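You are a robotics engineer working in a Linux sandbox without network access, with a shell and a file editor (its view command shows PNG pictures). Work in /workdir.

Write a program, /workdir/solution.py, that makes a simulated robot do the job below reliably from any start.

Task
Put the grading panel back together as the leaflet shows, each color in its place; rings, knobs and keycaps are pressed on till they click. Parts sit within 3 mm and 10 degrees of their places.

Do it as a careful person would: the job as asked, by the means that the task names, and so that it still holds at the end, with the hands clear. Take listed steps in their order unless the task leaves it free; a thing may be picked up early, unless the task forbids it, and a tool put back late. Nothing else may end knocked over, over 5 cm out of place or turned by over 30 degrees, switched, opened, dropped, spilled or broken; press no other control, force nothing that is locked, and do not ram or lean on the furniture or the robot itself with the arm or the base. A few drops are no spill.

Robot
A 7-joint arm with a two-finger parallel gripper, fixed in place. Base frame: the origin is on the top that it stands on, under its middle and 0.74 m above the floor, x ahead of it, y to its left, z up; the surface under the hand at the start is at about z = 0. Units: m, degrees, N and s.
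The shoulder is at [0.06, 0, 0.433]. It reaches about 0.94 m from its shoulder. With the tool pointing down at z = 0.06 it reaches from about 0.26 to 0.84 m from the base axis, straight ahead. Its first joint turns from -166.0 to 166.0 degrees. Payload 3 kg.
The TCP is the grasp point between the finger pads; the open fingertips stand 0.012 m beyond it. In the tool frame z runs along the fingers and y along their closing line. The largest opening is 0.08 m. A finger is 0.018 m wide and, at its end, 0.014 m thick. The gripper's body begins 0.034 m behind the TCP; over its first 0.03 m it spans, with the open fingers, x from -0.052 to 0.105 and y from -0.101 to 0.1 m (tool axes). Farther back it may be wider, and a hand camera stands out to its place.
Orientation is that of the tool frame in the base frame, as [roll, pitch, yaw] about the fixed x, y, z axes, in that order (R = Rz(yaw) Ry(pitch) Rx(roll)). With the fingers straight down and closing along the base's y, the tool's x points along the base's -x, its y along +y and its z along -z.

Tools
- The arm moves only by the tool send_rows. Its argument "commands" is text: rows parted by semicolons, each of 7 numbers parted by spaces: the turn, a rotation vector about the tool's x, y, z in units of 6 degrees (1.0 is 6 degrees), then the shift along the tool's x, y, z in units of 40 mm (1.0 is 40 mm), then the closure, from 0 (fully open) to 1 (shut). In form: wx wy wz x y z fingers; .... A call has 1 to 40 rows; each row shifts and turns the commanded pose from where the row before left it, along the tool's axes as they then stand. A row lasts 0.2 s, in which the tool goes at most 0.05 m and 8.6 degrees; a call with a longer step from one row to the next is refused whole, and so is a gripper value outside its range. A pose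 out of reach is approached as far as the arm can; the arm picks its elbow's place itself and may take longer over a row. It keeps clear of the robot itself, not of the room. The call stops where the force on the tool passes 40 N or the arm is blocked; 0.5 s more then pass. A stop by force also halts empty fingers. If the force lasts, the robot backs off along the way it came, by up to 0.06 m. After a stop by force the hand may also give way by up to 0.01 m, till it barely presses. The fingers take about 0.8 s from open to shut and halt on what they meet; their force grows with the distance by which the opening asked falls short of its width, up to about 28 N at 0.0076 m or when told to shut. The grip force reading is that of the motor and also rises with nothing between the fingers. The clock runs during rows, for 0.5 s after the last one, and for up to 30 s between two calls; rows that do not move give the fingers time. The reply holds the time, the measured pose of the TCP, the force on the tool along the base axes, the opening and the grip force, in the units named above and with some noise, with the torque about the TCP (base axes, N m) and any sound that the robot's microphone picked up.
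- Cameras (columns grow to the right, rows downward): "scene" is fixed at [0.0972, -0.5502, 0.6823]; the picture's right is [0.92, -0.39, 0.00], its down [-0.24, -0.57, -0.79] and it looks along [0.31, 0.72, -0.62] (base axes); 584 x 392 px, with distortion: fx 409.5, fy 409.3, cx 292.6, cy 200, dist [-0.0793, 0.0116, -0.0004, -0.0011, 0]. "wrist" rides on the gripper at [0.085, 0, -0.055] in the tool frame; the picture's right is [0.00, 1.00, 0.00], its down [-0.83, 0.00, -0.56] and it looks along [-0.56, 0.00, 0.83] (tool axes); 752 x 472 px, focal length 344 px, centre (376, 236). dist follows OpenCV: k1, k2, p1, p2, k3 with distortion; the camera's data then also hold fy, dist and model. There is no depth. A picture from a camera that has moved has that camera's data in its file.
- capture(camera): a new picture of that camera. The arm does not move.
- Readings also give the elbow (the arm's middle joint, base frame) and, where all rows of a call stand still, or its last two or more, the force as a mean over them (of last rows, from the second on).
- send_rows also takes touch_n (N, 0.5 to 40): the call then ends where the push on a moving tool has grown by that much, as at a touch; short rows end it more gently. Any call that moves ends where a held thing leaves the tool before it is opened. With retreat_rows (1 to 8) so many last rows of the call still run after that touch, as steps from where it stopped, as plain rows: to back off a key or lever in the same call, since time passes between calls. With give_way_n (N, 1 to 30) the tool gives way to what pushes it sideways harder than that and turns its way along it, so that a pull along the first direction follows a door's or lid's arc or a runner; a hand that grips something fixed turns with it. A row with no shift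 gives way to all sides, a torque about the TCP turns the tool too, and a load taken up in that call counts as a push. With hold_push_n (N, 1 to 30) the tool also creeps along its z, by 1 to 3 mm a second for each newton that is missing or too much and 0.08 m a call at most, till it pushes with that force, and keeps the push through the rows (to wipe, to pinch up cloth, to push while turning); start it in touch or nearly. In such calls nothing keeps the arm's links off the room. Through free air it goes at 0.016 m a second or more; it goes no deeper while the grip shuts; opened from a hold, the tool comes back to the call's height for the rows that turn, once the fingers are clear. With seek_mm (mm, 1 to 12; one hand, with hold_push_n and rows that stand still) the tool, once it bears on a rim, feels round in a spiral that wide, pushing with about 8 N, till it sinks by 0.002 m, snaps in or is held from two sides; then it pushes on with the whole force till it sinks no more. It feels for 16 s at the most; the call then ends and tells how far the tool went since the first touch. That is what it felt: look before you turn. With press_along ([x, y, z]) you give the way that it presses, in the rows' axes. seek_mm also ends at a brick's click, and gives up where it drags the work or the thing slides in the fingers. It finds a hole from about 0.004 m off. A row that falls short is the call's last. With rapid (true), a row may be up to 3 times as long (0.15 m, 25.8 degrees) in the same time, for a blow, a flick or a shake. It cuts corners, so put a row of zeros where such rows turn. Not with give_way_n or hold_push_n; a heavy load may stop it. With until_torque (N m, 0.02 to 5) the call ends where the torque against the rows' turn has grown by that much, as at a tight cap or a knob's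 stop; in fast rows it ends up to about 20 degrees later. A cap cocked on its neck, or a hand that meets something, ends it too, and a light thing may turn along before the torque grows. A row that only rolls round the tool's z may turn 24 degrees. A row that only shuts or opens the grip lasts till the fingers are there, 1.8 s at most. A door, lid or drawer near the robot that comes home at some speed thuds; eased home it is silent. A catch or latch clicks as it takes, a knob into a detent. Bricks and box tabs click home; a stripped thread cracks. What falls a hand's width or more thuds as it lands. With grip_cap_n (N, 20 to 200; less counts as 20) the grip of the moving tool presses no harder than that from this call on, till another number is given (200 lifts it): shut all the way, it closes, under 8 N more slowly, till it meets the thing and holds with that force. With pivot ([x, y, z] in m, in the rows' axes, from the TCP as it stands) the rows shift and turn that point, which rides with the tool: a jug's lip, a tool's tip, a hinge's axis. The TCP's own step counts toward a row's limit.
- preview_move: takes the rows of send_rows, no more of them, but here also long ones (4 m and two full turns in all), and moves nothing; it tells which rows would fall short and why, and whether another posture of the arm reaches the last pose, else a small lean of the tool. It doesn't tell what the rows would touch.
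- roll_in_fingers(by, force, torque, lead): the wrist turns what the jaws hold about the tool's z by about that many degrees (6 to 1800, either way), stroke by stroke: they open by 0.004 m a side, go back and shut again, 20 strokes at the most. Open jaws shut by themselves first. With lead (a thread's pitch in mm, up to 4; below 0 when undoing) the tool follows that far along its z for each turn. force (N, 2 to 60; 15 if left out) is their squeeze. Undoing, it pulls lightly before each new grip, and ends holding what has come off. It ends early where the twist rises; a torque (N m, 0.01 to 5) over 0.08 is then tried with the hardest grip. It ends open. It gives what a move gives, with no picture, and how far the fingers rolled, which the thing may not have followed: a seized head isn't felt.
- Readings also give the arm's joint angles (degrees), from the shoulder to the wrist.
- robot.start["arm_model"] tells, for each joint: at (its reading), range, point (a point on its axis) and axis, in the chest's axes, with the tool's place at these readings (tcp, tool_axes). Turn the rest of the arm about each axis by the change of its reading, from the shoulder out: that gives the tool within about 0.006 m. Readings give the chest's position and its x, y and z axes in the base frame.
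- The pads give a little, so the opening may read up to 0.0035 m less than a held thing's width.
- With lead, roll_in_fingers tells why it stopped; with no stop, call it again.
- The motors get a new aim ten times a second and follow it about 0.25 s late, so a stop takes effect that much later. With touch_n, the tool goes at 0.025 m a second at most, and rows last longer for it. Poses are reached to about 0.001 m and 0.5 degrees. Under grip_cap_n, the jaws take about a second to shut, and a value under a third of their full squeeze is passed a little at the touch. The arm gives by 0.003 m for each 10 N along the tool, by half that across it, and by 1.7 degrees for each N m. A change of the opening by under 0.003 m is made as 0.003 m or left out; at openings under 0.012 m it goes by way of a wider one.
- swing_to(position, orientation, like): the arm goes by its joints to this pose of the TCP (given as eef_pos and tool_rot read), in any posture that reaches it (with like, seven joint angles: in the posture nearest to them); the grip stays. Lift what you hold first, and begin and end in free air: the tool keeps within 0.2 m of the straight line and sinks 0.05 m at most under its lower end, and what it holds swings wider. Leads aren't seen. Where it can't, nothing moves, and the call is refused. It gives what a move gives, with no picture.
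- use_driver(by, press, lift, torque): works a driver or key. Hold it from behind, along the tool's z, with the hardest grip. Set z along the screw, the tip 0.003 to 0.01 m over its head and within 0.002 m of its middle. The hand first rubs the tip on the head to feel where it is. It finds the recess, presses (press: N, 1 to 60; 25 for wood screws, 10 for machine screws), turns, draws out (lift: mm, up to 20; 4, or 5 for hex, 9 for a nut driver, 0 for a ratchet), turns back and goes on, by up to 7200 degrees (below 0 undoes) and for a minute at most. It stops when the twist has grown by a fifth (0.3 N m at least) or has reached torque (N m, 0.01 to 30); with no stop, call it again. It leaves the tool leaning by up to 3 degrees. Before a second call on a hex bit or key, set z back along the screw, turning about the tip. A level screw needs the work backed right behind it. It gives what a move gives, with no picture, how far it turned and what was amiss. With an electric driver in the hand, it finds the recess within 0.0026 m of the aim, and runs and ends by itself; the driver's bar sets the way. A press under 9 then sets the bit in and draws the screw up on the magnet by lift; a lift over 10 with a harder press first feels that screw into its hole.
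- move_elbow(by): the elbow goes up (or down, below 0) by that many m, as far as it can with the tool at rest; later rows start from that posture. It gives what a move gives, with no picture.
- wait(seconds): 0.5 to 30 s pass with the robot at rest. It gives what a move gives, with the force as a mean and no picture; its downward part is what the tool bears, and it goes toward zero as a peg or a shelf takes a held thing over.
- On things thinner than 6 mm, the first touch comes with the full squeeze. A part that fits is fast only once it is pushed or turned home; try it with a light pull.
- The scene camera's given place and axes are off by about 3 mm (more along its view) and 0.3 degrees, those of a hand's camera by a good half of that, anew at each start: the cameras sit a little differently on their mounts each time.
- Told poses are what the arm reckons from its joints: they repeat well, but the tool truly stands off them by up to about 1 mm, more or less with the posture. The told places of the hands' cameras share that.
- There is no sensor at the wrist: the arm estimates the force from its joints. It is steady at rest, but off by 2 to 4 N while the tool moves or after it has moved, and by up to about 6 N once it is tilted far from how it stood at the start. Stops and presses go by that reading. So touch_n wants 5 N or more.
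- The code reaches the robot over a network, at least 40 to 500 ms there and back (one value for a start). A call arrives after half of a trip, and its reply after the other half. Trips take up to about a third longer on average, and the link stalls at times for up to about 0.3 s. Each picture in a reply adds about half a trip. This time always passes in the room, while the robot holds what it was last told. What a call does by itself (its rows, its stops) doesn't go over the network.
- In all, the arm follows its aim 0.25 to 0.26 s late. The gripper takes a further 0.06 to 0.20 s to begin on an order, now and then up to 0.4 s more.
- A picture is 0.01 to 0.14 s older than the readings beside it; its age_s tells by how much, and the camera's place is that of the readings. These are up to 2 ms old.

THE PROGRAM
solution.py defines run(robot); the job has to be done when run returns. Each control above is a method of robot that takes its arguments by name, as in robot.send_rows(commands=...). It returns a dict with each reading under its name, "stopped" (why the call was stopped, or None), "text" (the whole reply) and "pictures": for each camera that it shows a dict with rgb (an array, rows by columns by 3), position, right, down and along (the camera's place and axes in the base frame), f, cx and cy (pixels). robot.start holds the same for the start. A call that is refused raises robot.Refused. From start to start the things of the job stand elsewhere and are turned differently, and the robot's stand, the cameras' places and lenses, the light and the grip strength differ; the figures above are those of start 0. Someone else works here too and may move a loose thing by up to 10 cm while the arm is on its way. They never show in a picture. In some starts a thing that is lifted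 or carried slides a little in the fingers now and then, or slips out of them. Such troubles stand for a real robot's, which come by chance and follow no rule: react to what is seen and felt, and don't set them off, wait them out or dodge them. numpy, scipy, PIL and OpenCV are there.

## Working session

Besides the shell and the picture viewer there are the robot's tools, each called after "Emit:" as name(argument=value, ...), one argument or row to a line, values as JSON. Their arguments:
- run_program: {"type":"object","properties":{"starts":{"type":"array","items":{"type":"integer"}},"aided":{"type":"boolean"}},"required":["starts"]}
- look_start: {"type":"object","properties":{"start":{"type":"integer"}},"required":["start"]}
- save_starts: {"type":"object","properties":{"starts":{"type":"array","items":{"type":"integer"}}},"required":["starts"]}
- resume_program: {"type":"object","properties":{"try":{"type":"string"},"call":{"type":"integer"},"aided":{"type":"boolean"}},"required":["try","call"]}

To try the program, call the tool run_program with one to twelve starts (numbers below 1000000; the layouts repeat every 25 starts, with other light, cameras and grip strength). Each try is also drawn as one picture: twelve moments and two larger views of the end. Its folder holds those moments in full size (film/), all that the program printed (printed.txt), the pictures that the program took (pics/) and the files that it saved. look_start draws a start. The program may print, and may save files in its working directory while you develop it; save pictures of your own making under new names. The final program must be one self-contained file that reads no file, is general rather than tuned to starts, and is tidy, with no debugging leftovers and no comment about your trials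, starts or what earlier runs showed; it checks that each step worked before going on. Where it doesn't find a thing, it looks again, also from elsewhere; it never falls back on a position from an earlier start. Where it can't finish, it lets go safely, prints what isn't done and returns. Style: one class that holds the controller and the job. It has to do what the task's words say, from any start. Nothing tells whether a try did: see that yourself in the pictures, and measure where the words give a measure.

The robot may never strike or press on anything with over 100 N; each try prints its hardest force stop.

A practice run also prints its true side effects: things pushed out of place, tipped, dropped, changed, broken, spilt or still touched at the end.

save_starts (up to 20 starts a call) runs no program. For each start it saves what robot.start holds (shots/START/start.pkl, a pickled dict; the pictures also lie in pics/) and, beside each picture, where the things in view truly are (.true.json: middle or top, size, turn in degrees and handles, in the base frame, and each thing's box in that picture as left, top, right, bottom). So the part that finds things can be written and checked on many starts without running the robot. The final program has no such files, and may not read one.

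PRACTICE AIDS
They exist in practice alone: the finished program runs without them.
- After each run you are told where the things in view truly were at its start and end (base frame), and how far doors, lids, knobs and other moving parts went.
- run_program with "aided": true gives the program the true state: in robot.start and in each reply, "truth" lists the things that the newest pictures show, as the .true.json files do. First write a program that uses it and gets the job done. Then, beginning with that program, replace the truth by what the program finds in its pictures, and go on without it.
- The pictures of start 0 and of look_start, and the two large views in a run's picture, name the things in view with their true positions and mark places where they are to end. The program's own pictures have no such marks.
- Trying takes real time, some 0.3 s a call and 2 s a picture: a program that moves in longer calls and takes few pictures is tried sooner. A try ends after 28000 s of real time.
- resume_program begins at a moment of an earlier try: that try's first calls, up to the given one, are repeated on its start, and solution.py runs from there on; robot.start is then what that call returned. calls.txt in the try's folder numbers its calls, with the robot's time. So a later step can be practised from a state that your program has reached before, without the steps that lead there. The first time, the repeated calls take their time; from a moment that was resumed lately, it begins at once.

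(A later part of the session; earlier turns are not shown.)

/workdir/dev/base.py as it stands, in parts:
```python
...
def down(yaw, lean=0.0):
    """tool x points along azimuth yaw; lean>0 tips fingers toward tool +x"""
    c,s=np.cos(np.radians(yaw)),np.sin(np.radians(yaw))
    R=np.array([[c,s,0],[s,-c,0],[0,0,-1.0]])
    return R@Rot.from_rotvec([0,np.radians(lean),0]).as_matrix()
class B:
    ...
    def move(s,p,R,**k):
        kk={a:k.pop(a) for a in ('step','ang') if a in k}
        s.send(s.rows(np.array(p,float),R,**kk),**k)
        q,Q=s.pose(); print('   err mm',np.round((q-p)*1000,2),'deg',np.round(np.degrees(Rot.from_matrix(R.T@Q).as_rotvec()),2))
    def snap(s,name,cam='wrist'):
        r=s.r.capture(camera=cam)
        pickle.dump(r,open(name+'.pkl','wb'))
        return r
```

View /workdir/runs/004_start0/film.png

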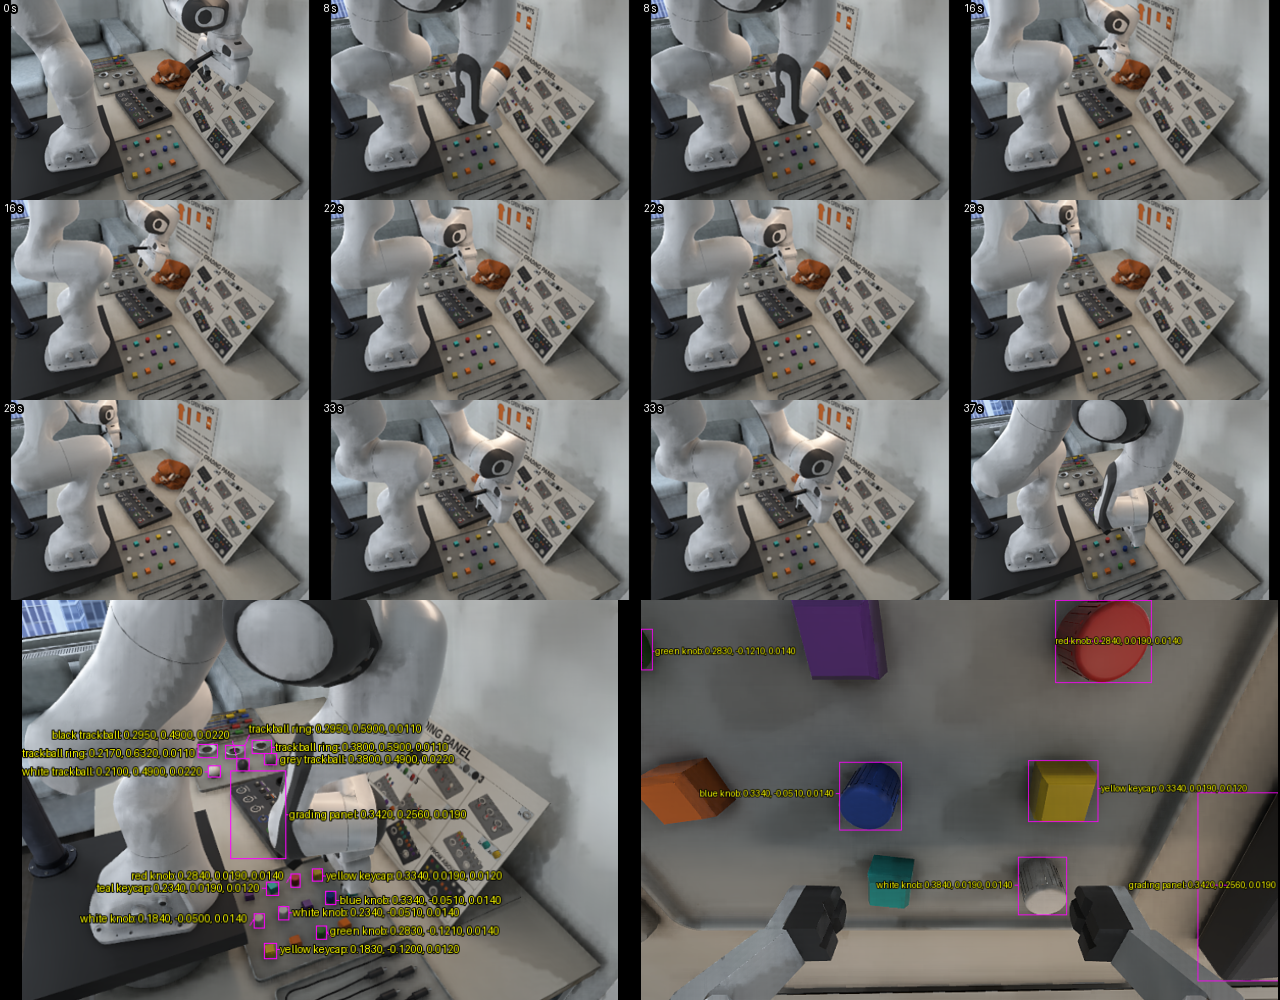

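```bash
cd /workdir; cat > dev/show.py <<'E'
import sys,pickle,cv2,numpy as np
out=sys.argv[1]; sc=float(sys.argv[2]); cols=int(sys.argv[3]); ims=[]
for f in sys.argv[4:]:
    if f.endswith('.pkl'):
        r=pickle.load(open(f,'rb')); im=list(r['pictures'].values())[0]['rgb'][...,::-1]
    else: im=cv2.imread(f)
    im=cv2.resize(im,(int(752*sc),int(472*sc)),interpolation=cv2.INTER_CUBIC if sc>1 else cv2.INTER_AREA)
    cv2.putText(im,f.split('/')[-1][:-4],(3,15),0,0.5,(0,255,255),1)
    ims.append(im)
while len(ims)%cols: ims.append(np.zeros_like(ims[0]))
cv2.imwrite(out,np.vstack([np.hstack(ims[i:i+cols]) for i in range(0,len(ims),cols)]))
E
R=runs/004_start0; python3 dev/show.py dev/a.jpg 1.25 2 $R/panel2.pkl $R/panel3.pkl $R/ring2.pkl $R/tray1.pkl
python3 -c "
import cv2
im=cv2.imread('$R/pics/006_wrist.png');cv2.imwrite('dev/b.jpg',cv2.resize(im[::-1,::-1],None,fx=2,fy=2,interpolation=cv2.INTER_CUBIC))"
```

```text
(no output)
```

View /workdir/dev/a.jpg

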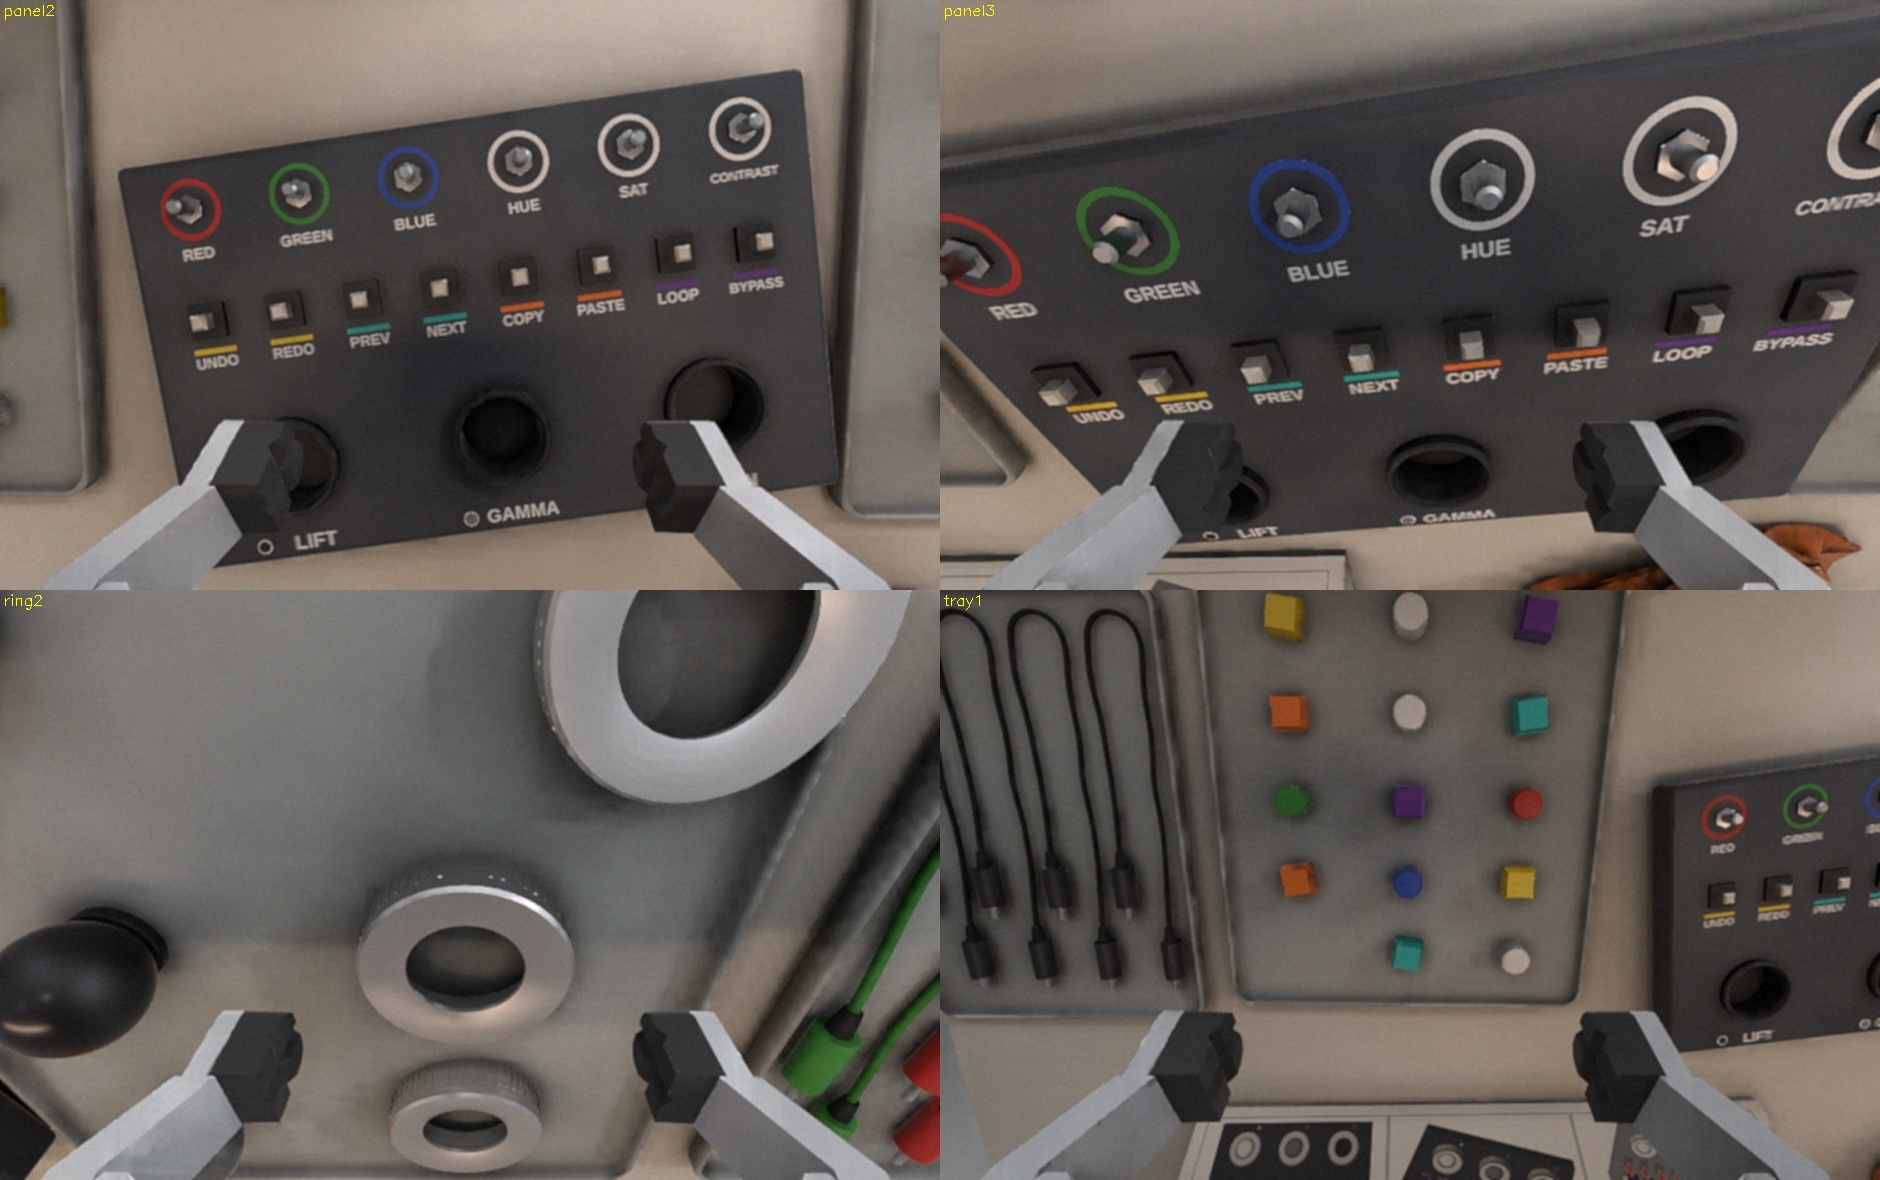

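View /workdir/dev/b.jpg

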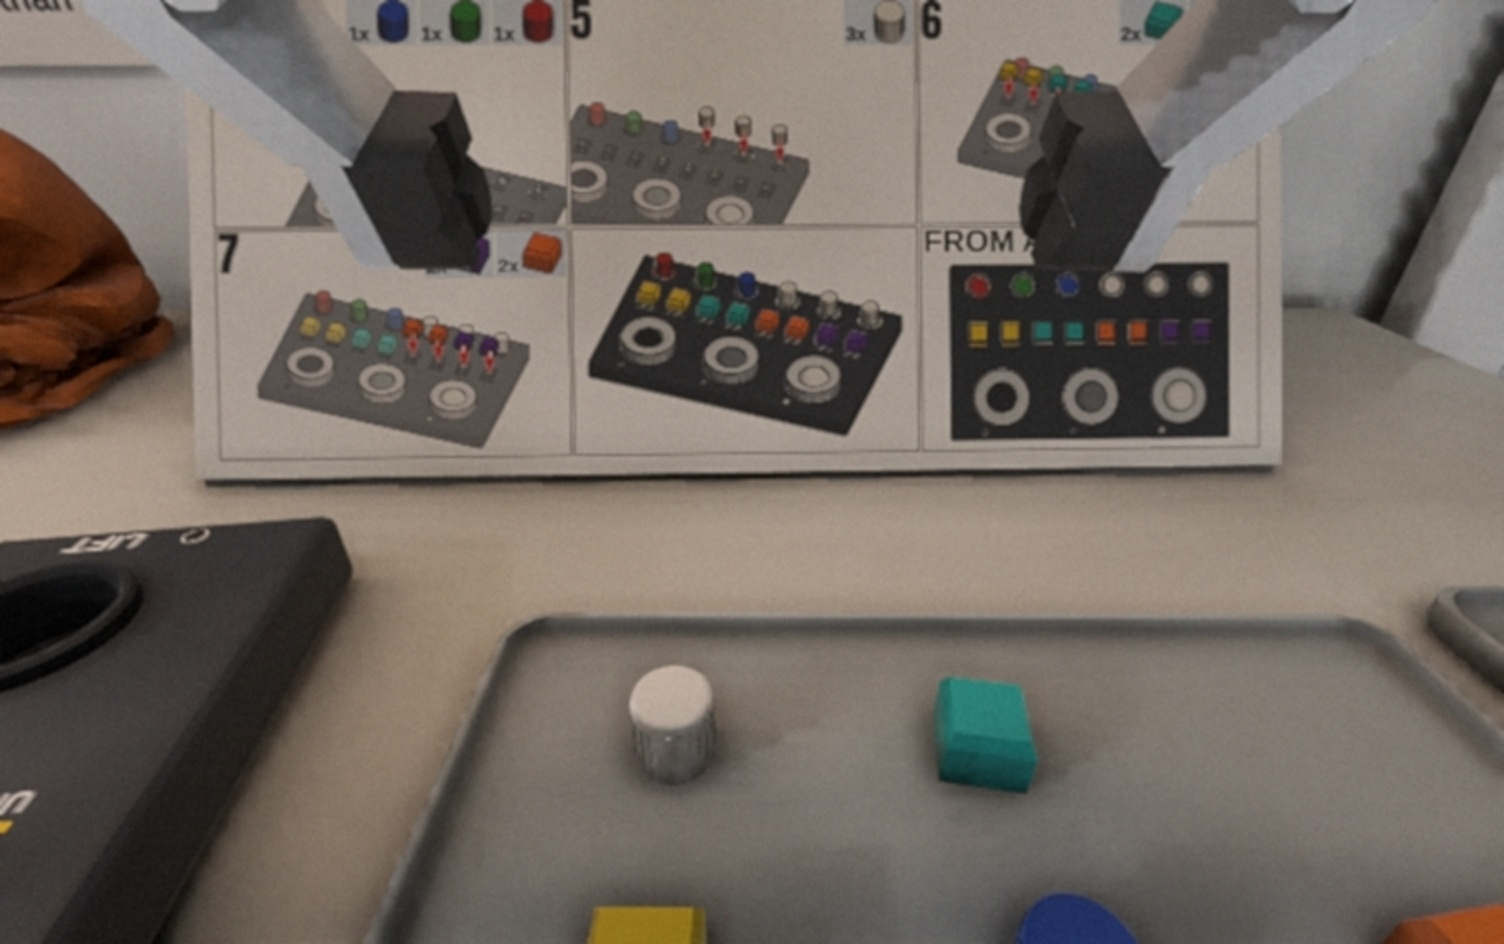

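```bash
cd /workdir; cat > dev/geo.py <<'E'
import pickle,numpy as np,cv2
def load(f):
    r=pickle.load(open(f,'rb')); return list(r['pictures'].values())[0]
def proj(p,X):
    d=np.asarray(X,float)-p['position']
    z=d@p['along']; x=d@p['right']/z; y=d@p['down']/z
    if 'dist' in p:
        k=p['dist']; r2=x*x+y*y; s=1+k[0]*r2+k[1]*r2*r2
        x,y=x*s+2*k[2]*x*y+k[3]*(r2+2*x*x),y*s+k[2]*(r2+2*y*y)+2*k[3]*x*y
    return np.stack([p['cx']+p['f']*x,p['cy']+p.get('fy',p['f'])*y],-1)
def ray(p,uv):
    uv=np.asarray(uv,float)
    x=(uv[...,0]-p['cx'])/p['f'];y=(uv[...,1]-p['cy'])/p.get('fy',p['f'])
    if 'dist' in p:
        K=np.array([[p['f'],0,p['cx']],[0,p['fy'],p['cy']],[0,0,1]])
        q=cv2.undistortPoints(uv.reshape(-1,1,2),K,np.array(p['dist'])).reshape(uv.shape);x,y=q[...,0],q[...,1]
    d=x[...,None]*p['right']+y[...,None]*p['down']+p['along']
    return d/np.linalg.norm(d,axis=-1,keepdims=True)
def onz(p,uv,z):
    d=ray(p,uv); return p['position']+d*((z-p['position'][2])/d[...,2])[...,None]
def tri(obs):
    A=np.zeros((3,3));b=np.zeros(3)
    for p,uv in obs:
        d=ray(p,uv);M=np.eye(3)-np.outer(d,d);A+=M;b+=M@p['position']
    X=np.linalg.solve(A,b); return X,[np.round(proj(p,X)-uv,1) for p,uv in obs]
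def rect(p,c,yaw,z,w,h,res):
    u,v=np.meshgrid((np.arange(int(w/res))+.5)*res-w/2,h/2-(np.arange(int(h/res))+.5)*res)
    ca,sa=np.cos(np.radians(yaw)),np.sin(np.radians(yaw))
    X=np.stack([c[0]+ca*u-sa*v,c[1]+sa*u+ca*v,np.full_like(u,z)],-1)
    m=(proj(p,X)-0.5).astype(np.float32)
    return cv2.remap(p['rgb'],m[...,0],m[...,1],cv2.INTER_CUBIC)
E
cat > dev/t1.py <<'E'
from geo import *
R='../runs/004_start0/'
p2,p3,t1=load(R+'panel2.pkl'),load(R+'panel3.pkl'),load(R+'tray1.pkl')
s=1/1.25
for n,a,b in [('hue ring',(518,161),(1483-940,178)),('gamma dot',(471,519),(1408-940,520)),('copy bar',(522,307),(1472-940,366)),('copy stem',(520,277),(1471-940,349)),('hue shaft',(522,158),(1490-940,197)),('sat shaft',(639,137),(1707-940,169)),('lift dot',(265,547),(1211-940,536))]:
    print(n,tri([(p2,np.array(a)*s),(p3,np.array(b)*s)]))
im=rect(p2,(0.342,0.256),98,0.022,0.31,0.2,0.0002)
for x in range(-150,151,10): cv2.line(im,(775+5*x,0),(775+5*x,10 if x%50 else 25),(255,255,0),1)
for y in range(-100,101,10): cv2.line(im,(0,500-5*y),(10 if y%50 else 25,500-5*y),(255,255,0),1)
cv2.imwrite('a.jpg',im[...,::-1])
E
cd dev; python3 t1.py
```

```text
hue ring (array([0.27047777, 0.26855208, 0.02453102]), [array([ 0.4, -0. ]), array([-0.6,  0. ])])
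gamma dot (array([0.42581559, 0.24857191, 0.02738157]), [array([0.3, 0. ]), array([-0.3,  0. ])])
copy bar (array([0.33200275, 0.27025144, 0.02726002]), [array([ 0.1, -0. ]), array([-0.2,  0. ])])
copy stem (array([0.31907339, 0.26839189, 0.03359562]), [array([-0.2,  0. ]), array([0.3, 0. ])])
hue shaft (array([0.27160548, 0.26897909, 0.03431678]), [array([ 0.2, -0. ]), array([-0.3,  0. ])])
sat shaft (array([0.26429384, 0.31434189, 0.03776047]), [array([ 0.8, -0.4]), array([-1.7,  0.4])])
lift dot (array([0.43854486, 0.15717197, 0.02753367]), [array([-0.1, -0. ]), array([ 0.1, -0. ])])
```

View /workdir/dev/a.jpg

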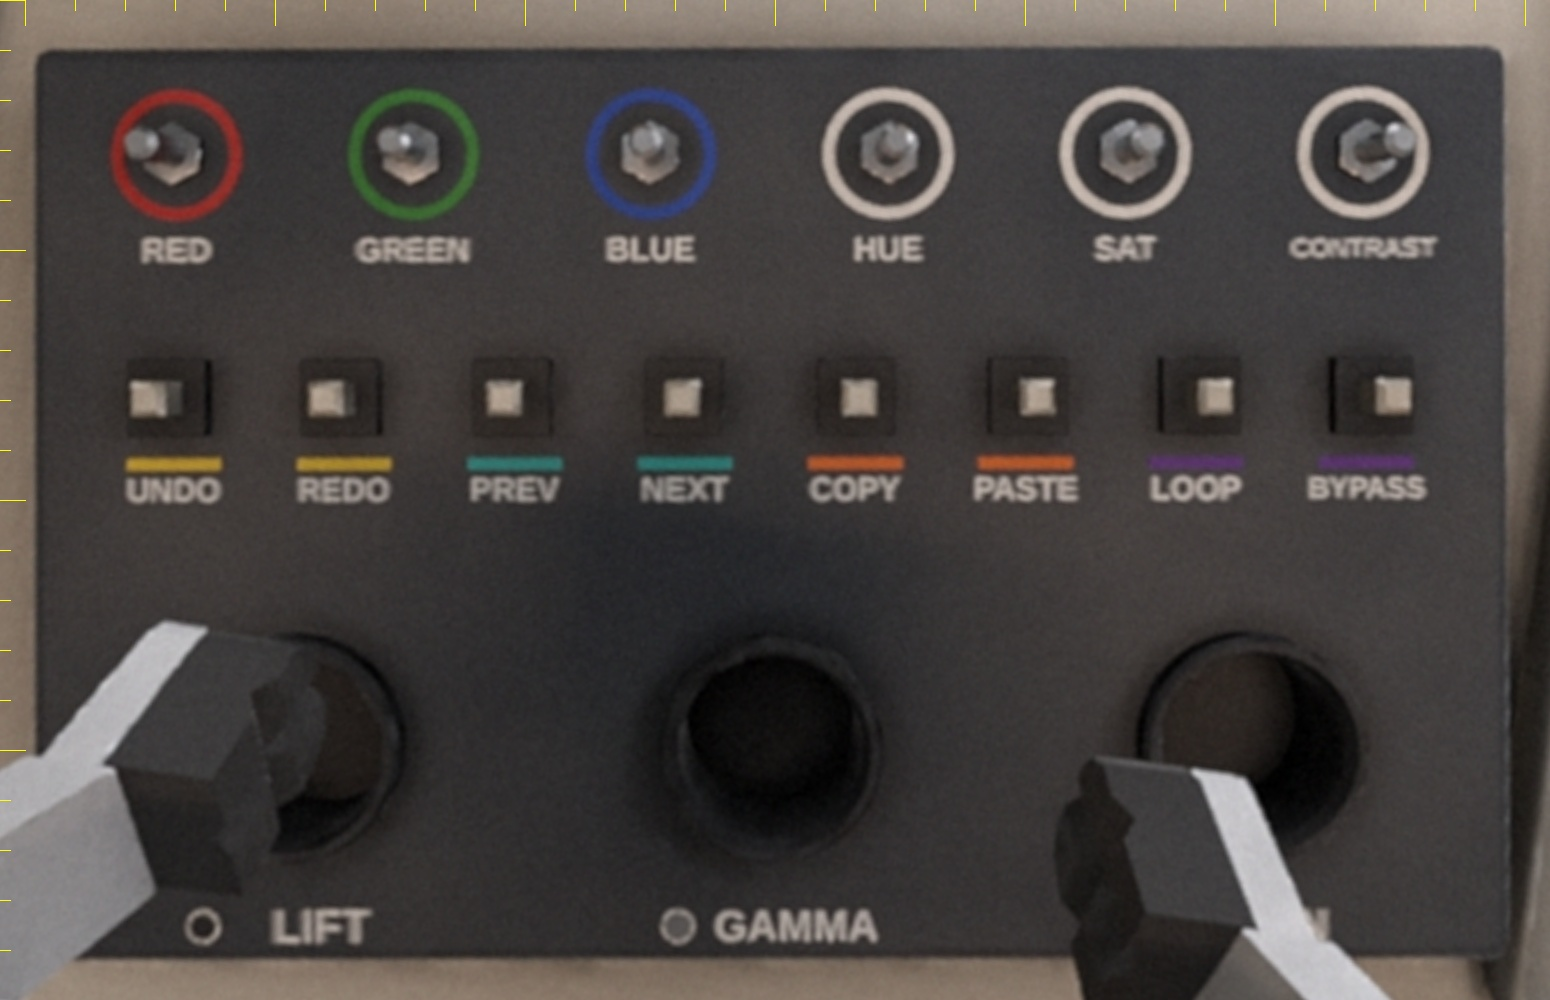

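```bash
cd /workdir; cat > dev/lay.py <<'E'
import json,numpy as np
def layout(i):
    t=json.load(open(f'/workdir/shots/{i}/pics/000_scene.true.json'))['things']
    return t
def R2(a): c,s=np.cos(np.radians(a)),np.sin(np.radians(a)); return np.array([[c,-s],[s,c]])
def room(i):
    t=layout(i); k=[x for x in t if x['name']=='red knob'][0]
    return np.array(k['centre'][:2]),k['yaw']-90
tray=np.array([(x,y) for x in (-.1,-.05,0,.05,.1) for y in (0,-.07,-.14)])[:-1]
targets=np.array([(x,-.048) for x in (-.094,0,.094)]+[(-.1175+.047*k,.068) for k in range(6)]+[(-.1175+.0336*k,.02) for k in range(8)])
if __name__=='__main__':
  for i in range(25):
    t=layout(i); o,a=room(i); p=t[0]
    T=targets@R2(p['yaw']).T+p['centre'][:2]
    P=tray@R2(a).T+o
    rs=lambda X:np.hypot(X[:,0]-.06,X[:,1])
    rings=np.array([x['centre'][:2] for x in t if 'trackball' in x['name']])
    pr=(np.array(p['centre'][:2])-o)@R2(a)
    print(i,'room',np.round(o,3),a,'panel in room',np.round(pr,3),round((p['yaw']-a+180)%360-180),'tgt r',np.round(np.sort(rs(T))[[0,1,2,-1]],3),'near',np.round(T[rs(T).argmin()],3),'tray',np.round(np.sort(rs(P))[:6],3),'ring',np.round(np.sort(rs(rings))[-2:],3))
E
python3 dev/lay.py
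cat dev/base.py > solution.py; cat >> solution.py <<'E'
def look(c,yaw,lean,dist):
    R=down(yaw,lean); along=R@np.array([-0.5633,0,0.8262]); cam=np.array(c)-dist*along
    return cam-R@np.array([0.085,0,-0.055]),R
def run(robot):
    b=B(robot)
    c=np.array([0.342,0.256,0.024])
    b.move([0.40,0.2,0.343],down(180))
    k=0
    for yaw,lean,d,g in [(190,20,.26,1),(190,34,.2,1),(190,0,.2,0),(235,10,.22,0),(280,0,.25,0),(280,20,.2,0),(325,0,.25,0),(370,0,.22,0),(370,10,.25,0),(280,0,.25,0),(190,0,.25,0),(145,10,.22,0),(100,0,.25,0),(100,20,.22,0)]:
        b.g=g
        p,R=look(c,yaw,lean,d); b.move(p,R); b.snap('v%02d'%k); k+=1
    b.move([0.36,0.2,0.30],down(180,-10)); b.snap('l0')
    b.move([0.36,0.0,0.30],down(180,0)); b.snap('l1')
    b.move([0.36,-0.2,0.30],down(200,0)); b.snap('l2')
    b.move([0.36,-0.2,0.30],down(290,0)); b.snap('l3')
    b.move([0.33,0.0,0.20],down(360,0)); b.snap('p0')
    b.move([0.30,0.15,0.20],down(400,0)); b.snap('p1')
    b.snap('s0','scene')
E
```

```text
0 room [0.284 0.019] 0.0 panel in room [0.058 0.237] 98 tgt r [0.265 0.286 0.31  0.476] near [0.291 0.13 ] tray [0.125 0.134 0.173 0.175 0.181 0.212] ring [0.651 0.671]
1 room [ 0.285 -0.08 ] 1.0 panel in room [0.003 0.243] -91 tgt r [0.189 0.24  0.248 0.405] near [0.236 0.069] tray [0.149 0.193 0.197 0.232 0.239 0.256] ring [0.543 0.585]
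2 room [0.283 0.123] 1.0 panel in room [-0.052  0.238] -161 tgt r [0.268 0.299 0.308 0.498] near [0.14  0.256] tray [0.127 0.134 0.173 0.176 0.182 0.212] ring [0.719 0.753]
3 room [ 0.24  -0.182] -43.0 panel in room [0.043 0.218] 90 tgt r [0.248 0.268 0.293 0.459] near [ 0.29  -0.092] tray [0.156 0.175 0.206 0.216 0.221 0.255] ring [0.616 0.643]
4 room [ 0.234 -0.286] -87.0 panel in room [0.028 0.208] 14 tgt r [0.384 0.412 0.435 0.624] near [ 0.37  -0.227] tray [0.196 0.214 0.245 0.251 0.26  0.292] ring [0.787 0.823]
5 room [0.295 0.175] 0.0 panel in room [-0.052  0.222] -92 tgt r [0.332 0.342 0.371 0.572] near [0.192 0.305] tray [0.139 0.171 0.188 0.213 0.221 0.238] ring [0.775 0.799]
6 room [0.285 0.168] 1.0 panel in room [-0.037  0.204] 175 tgt r [0.317 0.327 0.342 0.499] near [0.122 0.311] tray [0.13  0.159 0.18  0.201 0.208 0.229] ring [0.747 0.756]
7 room [ 0.373 -0.045] -42.0 panel in room [0.023 0.178] 0 tgt r [0.361 0.41  0.418 0.583] near [0.407 0.099] tray [0.167 0.194 0.216 0.238 0.24  0.265] ring [0.778 0.814]
8 room [0.284 0.135] 3.0 panel in room [-0.044  0.254] 168 tgt r [0.34  0.341 0.349 0.497] near [0.1   0.337] tray [0.132 0.141 0.18  0.182 0.188 0.219] ring [0.734 0.768]
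9 room [0.287 0.116] -1.0 panel in room [-0.071  0.227] 154 tgt r [0.311 0.313 0.316 0.44 ] near [0.21  0.273] tray [0.127 0.135 0.173 0.176 0.182 0.212] ring [0.729 0.761]
10 room [ 0.175 -0.295] -90.0 panel in room [-0.019  0.226] -91 tgt r [0.336 0.369 0.391 0.573] near [ 0.308 -0.226] tray [0.197 0.2   0.226 0.246 0.249 0.271] ring [0.741 0.776]
11 room [0.286 0.115] 0.0 panel in room [-0.021  0.239] 178 tgt r [0.302 0.317 0.338 0.499] near [0.145 0.29 ] tray [0.128 0.134 0.171 0.178 0.182 0.21 ] ring [0.717 0.732]
12 room [ 0.242 -0.183] -49.0 panel in room [-0.055  0.199] -162 tgt r [0.161 0.188 0.203 0.402] near [ 0.22  -0.009] tray [0.158 0.166 0.2   0.208 0.214 0.241] ring [0.593 0.636]
13 room [ 0.175 -0.295] -90.0 panel in room [0.026 0.203] 166 tgt r [0.339 0.358 0.382 0.544] near [ 0.34  -0.191] tray [0.197 0.2   0.226 0.246 0.249 0.271] ring [0.702 0.739]
14 room [0.292 0.194] -2.0 panel in room [-0.005  0.212] 161 tgt r [0.395 0.397 0.398 0.537] near [0.204 0.368] tray [0.14  0.182 0.186 0.219 0.233 0.238] ring [0.776 0.806]
15 room [0.295 0.125] 0.0 panel in room [-0.033  0.223] 160 tgt r [0.328 0.331 0.331 0.474] near [0.172 0.308] tray [0.136 0.146 0.184 0.186 0.193 0.223] ring [0.693 0.722]
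16 room [ 0.395 -0.034] -47.0 panel in room [-0.092  0.186] 12 tgt r [0.35  0.399 0.405 0.563] near [0.363 0.175] tray [0.174 0.216 0.219 0.254 0.266 0.27 ] ring [0.778 0.805]
17 room [0.278 0.186] 1.0 panel in room [-0.02   0.224] 23 tgt r [0.352 0.388 0.409 0.588] near [0.188 0.328] tray [0.128 0.165 0.176 0.205 0.219 0.225] ring [0.776 0.804]
18 room [ 0.227 -0.185] -46.0 panel in room [-0.036  0.224] -82 tgt r [0.213 0.267 0.269 0.432] near [ 0.267 -0.048] tray [0.149 0.168 0.199 0.21  0.214 0.248] ring [0.603 0.643]
19 room [0.293 0.122] -3.0 panel in room [-0.063  0.19 ] 10 tgt r [0.272 0.326 0.326 0.491] near [0.153 0.256] tray [0.126 0.142 0.176 0.184 0.188 0.221] ring [0.721 0.728]
20 room [0.288 0.124] 0.0 panel in room [-0.07   0.197] -165 tgt r [0.233 0.26  0.276 0.457] near [0.122 0.225] tray [0.129 0.139 0.178 0.179 0.186 0.217] ring [0.683 0.717]
21 room [0.295 0.225] 0.0 panel in room [0.016 0.181] -10 tgt r [0.404 0.433 0.467 0.59 ] near [0.21  0.375] tray [0.16  0.204 0.206 0.241 0.25  0.262] ring [0.786 0.798]
22 room [0.29  0.179] -4.0 panel in room [-0.026  0.221] -84 tgt r [0.352 0.374 0.399 0.593] near [0.234 0.305] tray [0.129 0.171 0.176 0.208 0.224 0.227] ring [0.776 0.806]
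23 room [0.295 0.125] 0.0 panel in room [-0.068  0.224] 154 tgt r [0.32  0.32  0.326 0.446] near [0.218 0.278] tray [0.136 0.146 0.184 0.186 0.193 0.223] ring [0.719 0.745]
24 room [ 0.256 -0.287] -87.0 panel in room [-0.049  0.187] 3 tgt r [0.351 0.403 0.406 0.571] near [ 0.382 -0.14 ] tray [0.201 0.226 0.25  0.267 0.271 0.3  ] ring [0.764 0.802]
```

Emit:
run_program(
  starts=[0],
)

```text
start 0: the program ran to its end; ended at 55 s after 42 calls; force stops 0; side effects: none; picture: runs/005_start0/film.png
truly, at the start (base frame, m): grading panel middle [0.342, 0.256, 0.019], turned 98.0 degrees; black trackball middle [0.295, 0.49, 0.022], turned 90.0 degrees; grey trackball middle [0.38, 0.49, 0.022], turned 90.0 degrees; white trackball middle [0.21, 0.49, 0.022], turned 90.0 degrees; trackball ring middle [0.217, 0.632, 0.011], turned -107.0 degrees; trackball ring middle [0.295, 0.59, 0.011], turned 90.0 degrees; trackball ring middle [0.38, 0.59, 0.011], turned 90.0 degrees; red knob middle [0.284, 0.019, 0.014], turned 90.0 degrees; green knob middle [0.283, -0.121, 0.014], turned 90.0 degrees; blue knob middle [0.334, -0.051, 0.014], turned 90.0 degrees; white knob middle [0.184, -0.05, 0.014], turned 90.0 degrees; white knob middle [0.234, -0.051, 0.014], turned 90.0 degrees; white knob middle [0.384, 0.019, 0.014], turned 90.0 degrees; yellow keycap middle [0.183, -0.12, 0.012], turned -99.0 degrees; yellow keycap middle [0.334, 0.019, 0.012], turned -90.0 degrees; teal keycap middle [0.234, 0.019, 0.012], turned -81.0 degrees
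truly, at the end (base frame, m): grading panel middle [0.342, 0.256, 0.019], turned 98.0 degrees; black trackball middle [0.295, 0.49, 0.022], turned 90.0 degrees; grey trackball middle [0.38, 0.49, 0.022], turned 90.0 degrees; white trackball middle [0.21, 0.49, 0.022], turned 90.0 degrees; trackball ring middle [0.295, 0.59, 0.011], turned 90.0 degrees; red knob middle [0.284, 0.019, 0.014], turned 90.0 degrees; green knob middle [0.283, -0.121, 0.014], turned 90.0 degrees; blue knob middle [0.334, -0.051, 0.014], turned 90.0 degrees; white knob middle [0.184, -0.05, 0.014], turned 90.0 degrees; white knob middle [0.234, -0.051, 0.014], turned 90.0 degrees; white knob middle [0.384, 0.019, 0.014], turned 90.0 degrees; yellow keycap middle [0.183, -0.12, 0.012], turned -99.0 degrees; yellow keycap middle [0.334, 0.019, 0.012], turned -90.0 degrees; teal keycap middle [0.234, 0.019, 0.012], turned -81.0 degrees; teal keycap middle [0.384, -0.051, 0.012], turned -99.0 degrees; orange keycap middle [0.233, -0.121, 0.012], turned -90.0 degrees
3]
elbow: [-0.043, -0.042, 0.74]
joints allow a turn about the tool's z of: [160.0, -250.0]
chest position: [0.0, -0.0001, 0.4331]
chest axes: [[1.0, 0.0, 0.0], [0.0, 1.0, 0.0], [0.0, 0.0, 1.0]]
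   err mm [-0.6  0.2 -0.9] deg [-0.5 -0.3  0.3]
-- 5 {} pics []
t: 45.5
eef_pos: [0.3595, -0.2, 0.302]
tool_rot: [-179.9, -0.1, -160.1]
wrist_force: [1.7, 0.9, -0.8]
wrist_torque: [0.0, 0.33, 0.06]
opening: 0.0799
grip_force: 0.1
joint angles: [2.2, -25.0, -39.7, 160.7, -24.2, 41.6, -36.0]
elbow: [-0.0142, -0.056, 0.746]
joints allow a turn about the tool's z of: [170.0, -200.0]
chest position: [0.0, -0.0001, 0.4331]
chest axes: [[1.0, 0.0, 0.0], [0.0, 1.0, 0.0], [0.0, 0.0, 1.0]]
   err mm [-0.5  0.   2. ] deg [0.1 0.1 0.1]
-- 12 {} pics []
t: 49.2
eef_pos: [0.3597, -0.1992, 0.2994]
tool_rot: [179.8, -0.3, -69.7]
wrist_force: [2.2, 1.3, 0.7]
wrist_torque: [-0.07, 0.44, 0.19]
opening: 0.0799
grip_force: 0.1
joint angles: [17.6, -32.3, -56.5, 159.6, -38.5, 46.4, -115.9]
elbow: [-0.043, -0.1051, 0.7249]
joints allow a turn about the tool's z of: [260.0, -110.0]
chest position: [0.0, -0.0001, 0.4331]
chest axes: [[1.0, 0.0, 0.0], [0.0, 1.0, 0.0], [0.0, 0.0, 1.0]]
   err mm [-0.3  0.8 -0.6] deg [-0.2  0.3 -0.3]
-- 9 {} pics []
t: 52.2
eef_pos: [0.3361, -0.0385, 0.219]
tool_rot: [-180.0, -0.1, -13.6]
wrist_force: [1.2, -1.5, -0.5]
wrist_torque: [0.18, 0.11, 0.21]
opening: 0.0799
grip_force: 0.1
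joint angles: [38.3, -28.7, -64.2, 173.8, -55.1, 31.7, -138.6]
elbow: [0.012, -0.1331, 0.728]
out of reach, approached as far as the arm can: row 8 (row 8: the arm would meet the robot's body; short by 0.019 m and 6.0 degrees)
joints allow a turn about the tool's z of: [250.0, 0.0]
chest position: [0.0, -0.0001, 0.4331]
chest axes: [[1.0, 0.0001, 0.0], [-0.0001, 1.0, 0.0], [0.0, 0.0, 1.0]]
   err mm [  6.1 -38.5  19. ] deg [-1.00e-02  1.00e-01  1.36e+01]
-- 7 {} pics []
t: 53.8
eef_pos: [0.3367, -0.039, 0.2194]
tool_rot: [-179.9, -0.1, -13.7]
wrist_force: [0.3, -0.5, -0.7]
wrist_torque: [0.04, 0.04, 0.17]
opening: 0.0799
grip_force: 0.0
joint angles: [38.4, -28.6, -64.2, 173.7, -54.9, 31.7, -138.7]
elbow: [0.012, -0.1331, 0.728]
out of reach, approached as far as the arm can: row 1 (row 1: the arm would meet the robot's body; short by 0.028 m and 8.0 degrees)
joints allow a turn about the tool's z of: [250.0, 0.0]
chest position: [0.0, -0.0001, 0.4331]
chest axes: [[1.0, 0.0, 0.0], [0.0, 1.0, 0.0], [0.0, 0.0, 1.0]]
   err mm [  36.7 -189.    19.4] deg [5.00e-02 1.40e-01 5.37e+01]
```

```bash
cd /workdir; cat dev/base.py > solution.py; cat >> solution.py <<'E'
def run(robot):
    b=B(robot)
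    sc=robot.start['pictures']['scene']
    b.move([0.40,-0.2,0.343],down(180))
    for k,yaw in enumerate([160,205,250,115,70]):
        b.g=0.0 if k%2==0 else 0.7
        b.move([0.26,-0.30,0.42],down(yaw)); b.snap('h%d'%k,'scene')
    b.g=0
    b.move([0.36,0.0,0.2],down(180,20))
    b.move([0.36,0.0,0.12],down(180,20))
    for (x,y) in [(0.185,0.0),(0.21,0.0),(0.235,0.0),(0.26,0),(0.285,0)]:
        for yaw in (180,150,120,90,0):
            for lean in ((0,15,25,35,45) if yaw else (0,-15,-25,-35,-45)):
                rows=b.rows(np.array([x,y,0.016]),down(yaw,lean),step=0.1,ang=30)
                r=robot.preview_move(commands='; '.join(' '.join('%.5f'%v for v in r) for r in rows))
                print('P',x,y,yaw,lean,len(rows),r['text'])
E
```

```text
(no output)
```

Emit:
run_program(
  starts=[0],
  aided=true,
)

```text
start 0: the program ran to its end; ended at 64 s after 138 calls; force stops 0; side effects: none; picture: runs/006_start0/film.png
truly, at the start (base frame, m): grading panel middle [0.342, 0.256, 0.019], turned 98.0 degrees; black trackball middle [0.295, 0.49, 0.022], turned 90.0 degrees; grey trackball middle [0.38, 0.49, 0.022], turned 90.0 degrees; white trackball middle [0.21, 0.49, 0.022], turned 90.0 degrees; trackball ring middle [0.217, 0.632, 0.011], turned -107.0 degrees; trackball ring middle [0.295, 0.59, 0.011], turned 90.0 degrees; trackball ring middle [0.38, 0.59, 0.011], turned 90.0 degrees; red knob middle [0.284, 0.019, 0.014], turned 90.0 degrees; green knob middle [0.283, -0.121, 0.014], turned 90.0 degrees; blue knob middle [0.334, -0.051, 0.014], turned 90.0 degrees; white knob middle [0.184, -0.05, 0.014], turned 90.0 degrees; white knob middle [0.234, -0.051, 0.014], turned 90.0 degrees; white knob middle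 [0.384, 0.019, 0.014], turned 90.0 degrees; yellow keycap middle [0.183, -0.12, 0.012], turned -99.0 degrees; yellow keycap middle [0.334, 0.019, 0.012], turned -90.0 degrees; teal keycap middle [0.234, 0.019, 0.012], turned -81.0 degrees
truly, at the end (base frame, m): grading panel middle [0.342, 0.256, 0.019], turned 98.0 degrees; black trackball middle [0.295, 0.49, 0.022], turned 90.0 degrees; grey trackball middle [0.38, 0.49, 0.022], turned 90.0 degrees; white trackball middle [0.21, 0.49, 0.022], turned 90.0 degrees; trackball ring middle [0.217, 0.632, 0.011], turned -107.0 degrees; trackball ring middle [0.295, 0.59, 0.011], turned 90.0 degrees; trackball ring middle [0.38, 0.59, 0.011], turned 90.0 degrees; red knob middle [0.284, 0.019, 0.014], turned 90.0 degrees; green knob middle [0.283, -0.121, 0.014], turned 90.0 degrees; blue knob middle [0.334, -0.051, 0.014], turned 90.0 degrees; white knob middle [0.184, -0.05, 0.014], turned 90.0 degrees; white knob middle [0.234, -0.051, 0.014], turned 90.0 degrees; white knob middle [0.384, 0.019, 0.014], turned 90.0 degrees; yellow keycap middle [0.183, -0.12, 0.012], turned -99.0 degrees; yellow keycap middle [0.334, 0.019, 0.012], turned -90.0 degrees; teal keycap middle [0.234, 0.019, 0.012], turned -81.0 degrees
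26 0 150 35 2 every row is in reach
P 0.26 0 150 45 2 every row is in reach
P 0.26 0 120 0 3 every row is in reach
P 0.26 0 120 15 2 every row is in reach
P 0.26 0 120 25 2 every row is in reach
P 0.26 0 120 35 3 every row is in reach
P 0.26 0 120 45 3 every row is in reach
P 0.26 0 90 0 4 every row is in reach
P 0.26 0 90 15 3 every row is in reach
P 0.26 0 90 25 3 every row is in reach
P 0.26 0 90 35 4 every row is in reach
P 0.26 0 90 45 4 every row is in reach
P 0.26 0 0 0 6 every row is in reach
P 0.26 0 0 -15 6 every row is in reach
P 0.26 0 0 -25 6 would fall short: row 6 (row 6: joint 7 at its end (1 is at the shoulder); short by 0.004 m and 5.0 degrees; another posture of the arm reaches the last pose)
P 0.26 0 0 -35 6 would fall short: row 6 (row 6: joint 7 at its end (1 is at the shoulder); short by 0.008 m and 10.0 degrees; another posture of the arm reaches the last pose)
P 0.26 0 0 -45 6 would fall short: row 6 (row 6: joint 7 at its end (1 is at the shoulder); short by 0.009 m and 10.0 degrees; another posture of the arm reaches the last pose)
P 0.285 0 180 0 2 every row is in reach
P 0.285 0 180 15 2 every row is in reach
P 0.285 0 180 25 2 every row is in reach
P 0.285 0 180 35 2 every row is in reach
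P 0.285 0 180 45 2 every row is in reach
P 0.285 0 150 0 2 every row is in reach
P 0.285 0 150 15 2 every row is in reach
P 0.285 0 150 25 2 every row is in reach
P 0.285 0 150 35 2 every row is in reach
P 0.285 0 150 45 2 every row is in reach
P 0.285 0 120 0 3 every row is in reach
P 0.285 0 120 15 2 every row is in reach
P 0.285 0 120 25 2 every row is in reach
P 0.285 0 120 35 3 every row is in reach
P 0.285 0 120 45 3 every row is in reach
P 0.285 0 90 0 4 every row is in reach
P 0.285 0 90 15 3 every row is in reach
P 0.285 0 90 25 3 every row is in reach
P 0.285 0 90 35 4 every row is in reach
P 0.285 0 90 45 4 every row is in reach
P 0.285 0 0 0 6 every row is in reach
P 0.285 0 0 -15 6 every row is in reach
P 0.285 0 0 -25 6 would fall short: row 6 (row 6: joint 7 at its end (1 is at the shoulder); short by 0.005 m and 7.0 degrees; another posture of the arm reaches the last pose)
P 0.285 0 0 -35 6 would fall short: row 6 (row 6: joint 7 at its end (1 is at the shoulder); short by 0.007 m and 10.0 degrees; another posture of the arm reaches the last pose)
P 0.285 0 0 -45 6 would fall short: row 6 (row 6: joint 2, 7 at its end (1 is at the shoulder); short by 0.007 m and 10.0 degrees; another posture of the arm reaches the last pose)
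```

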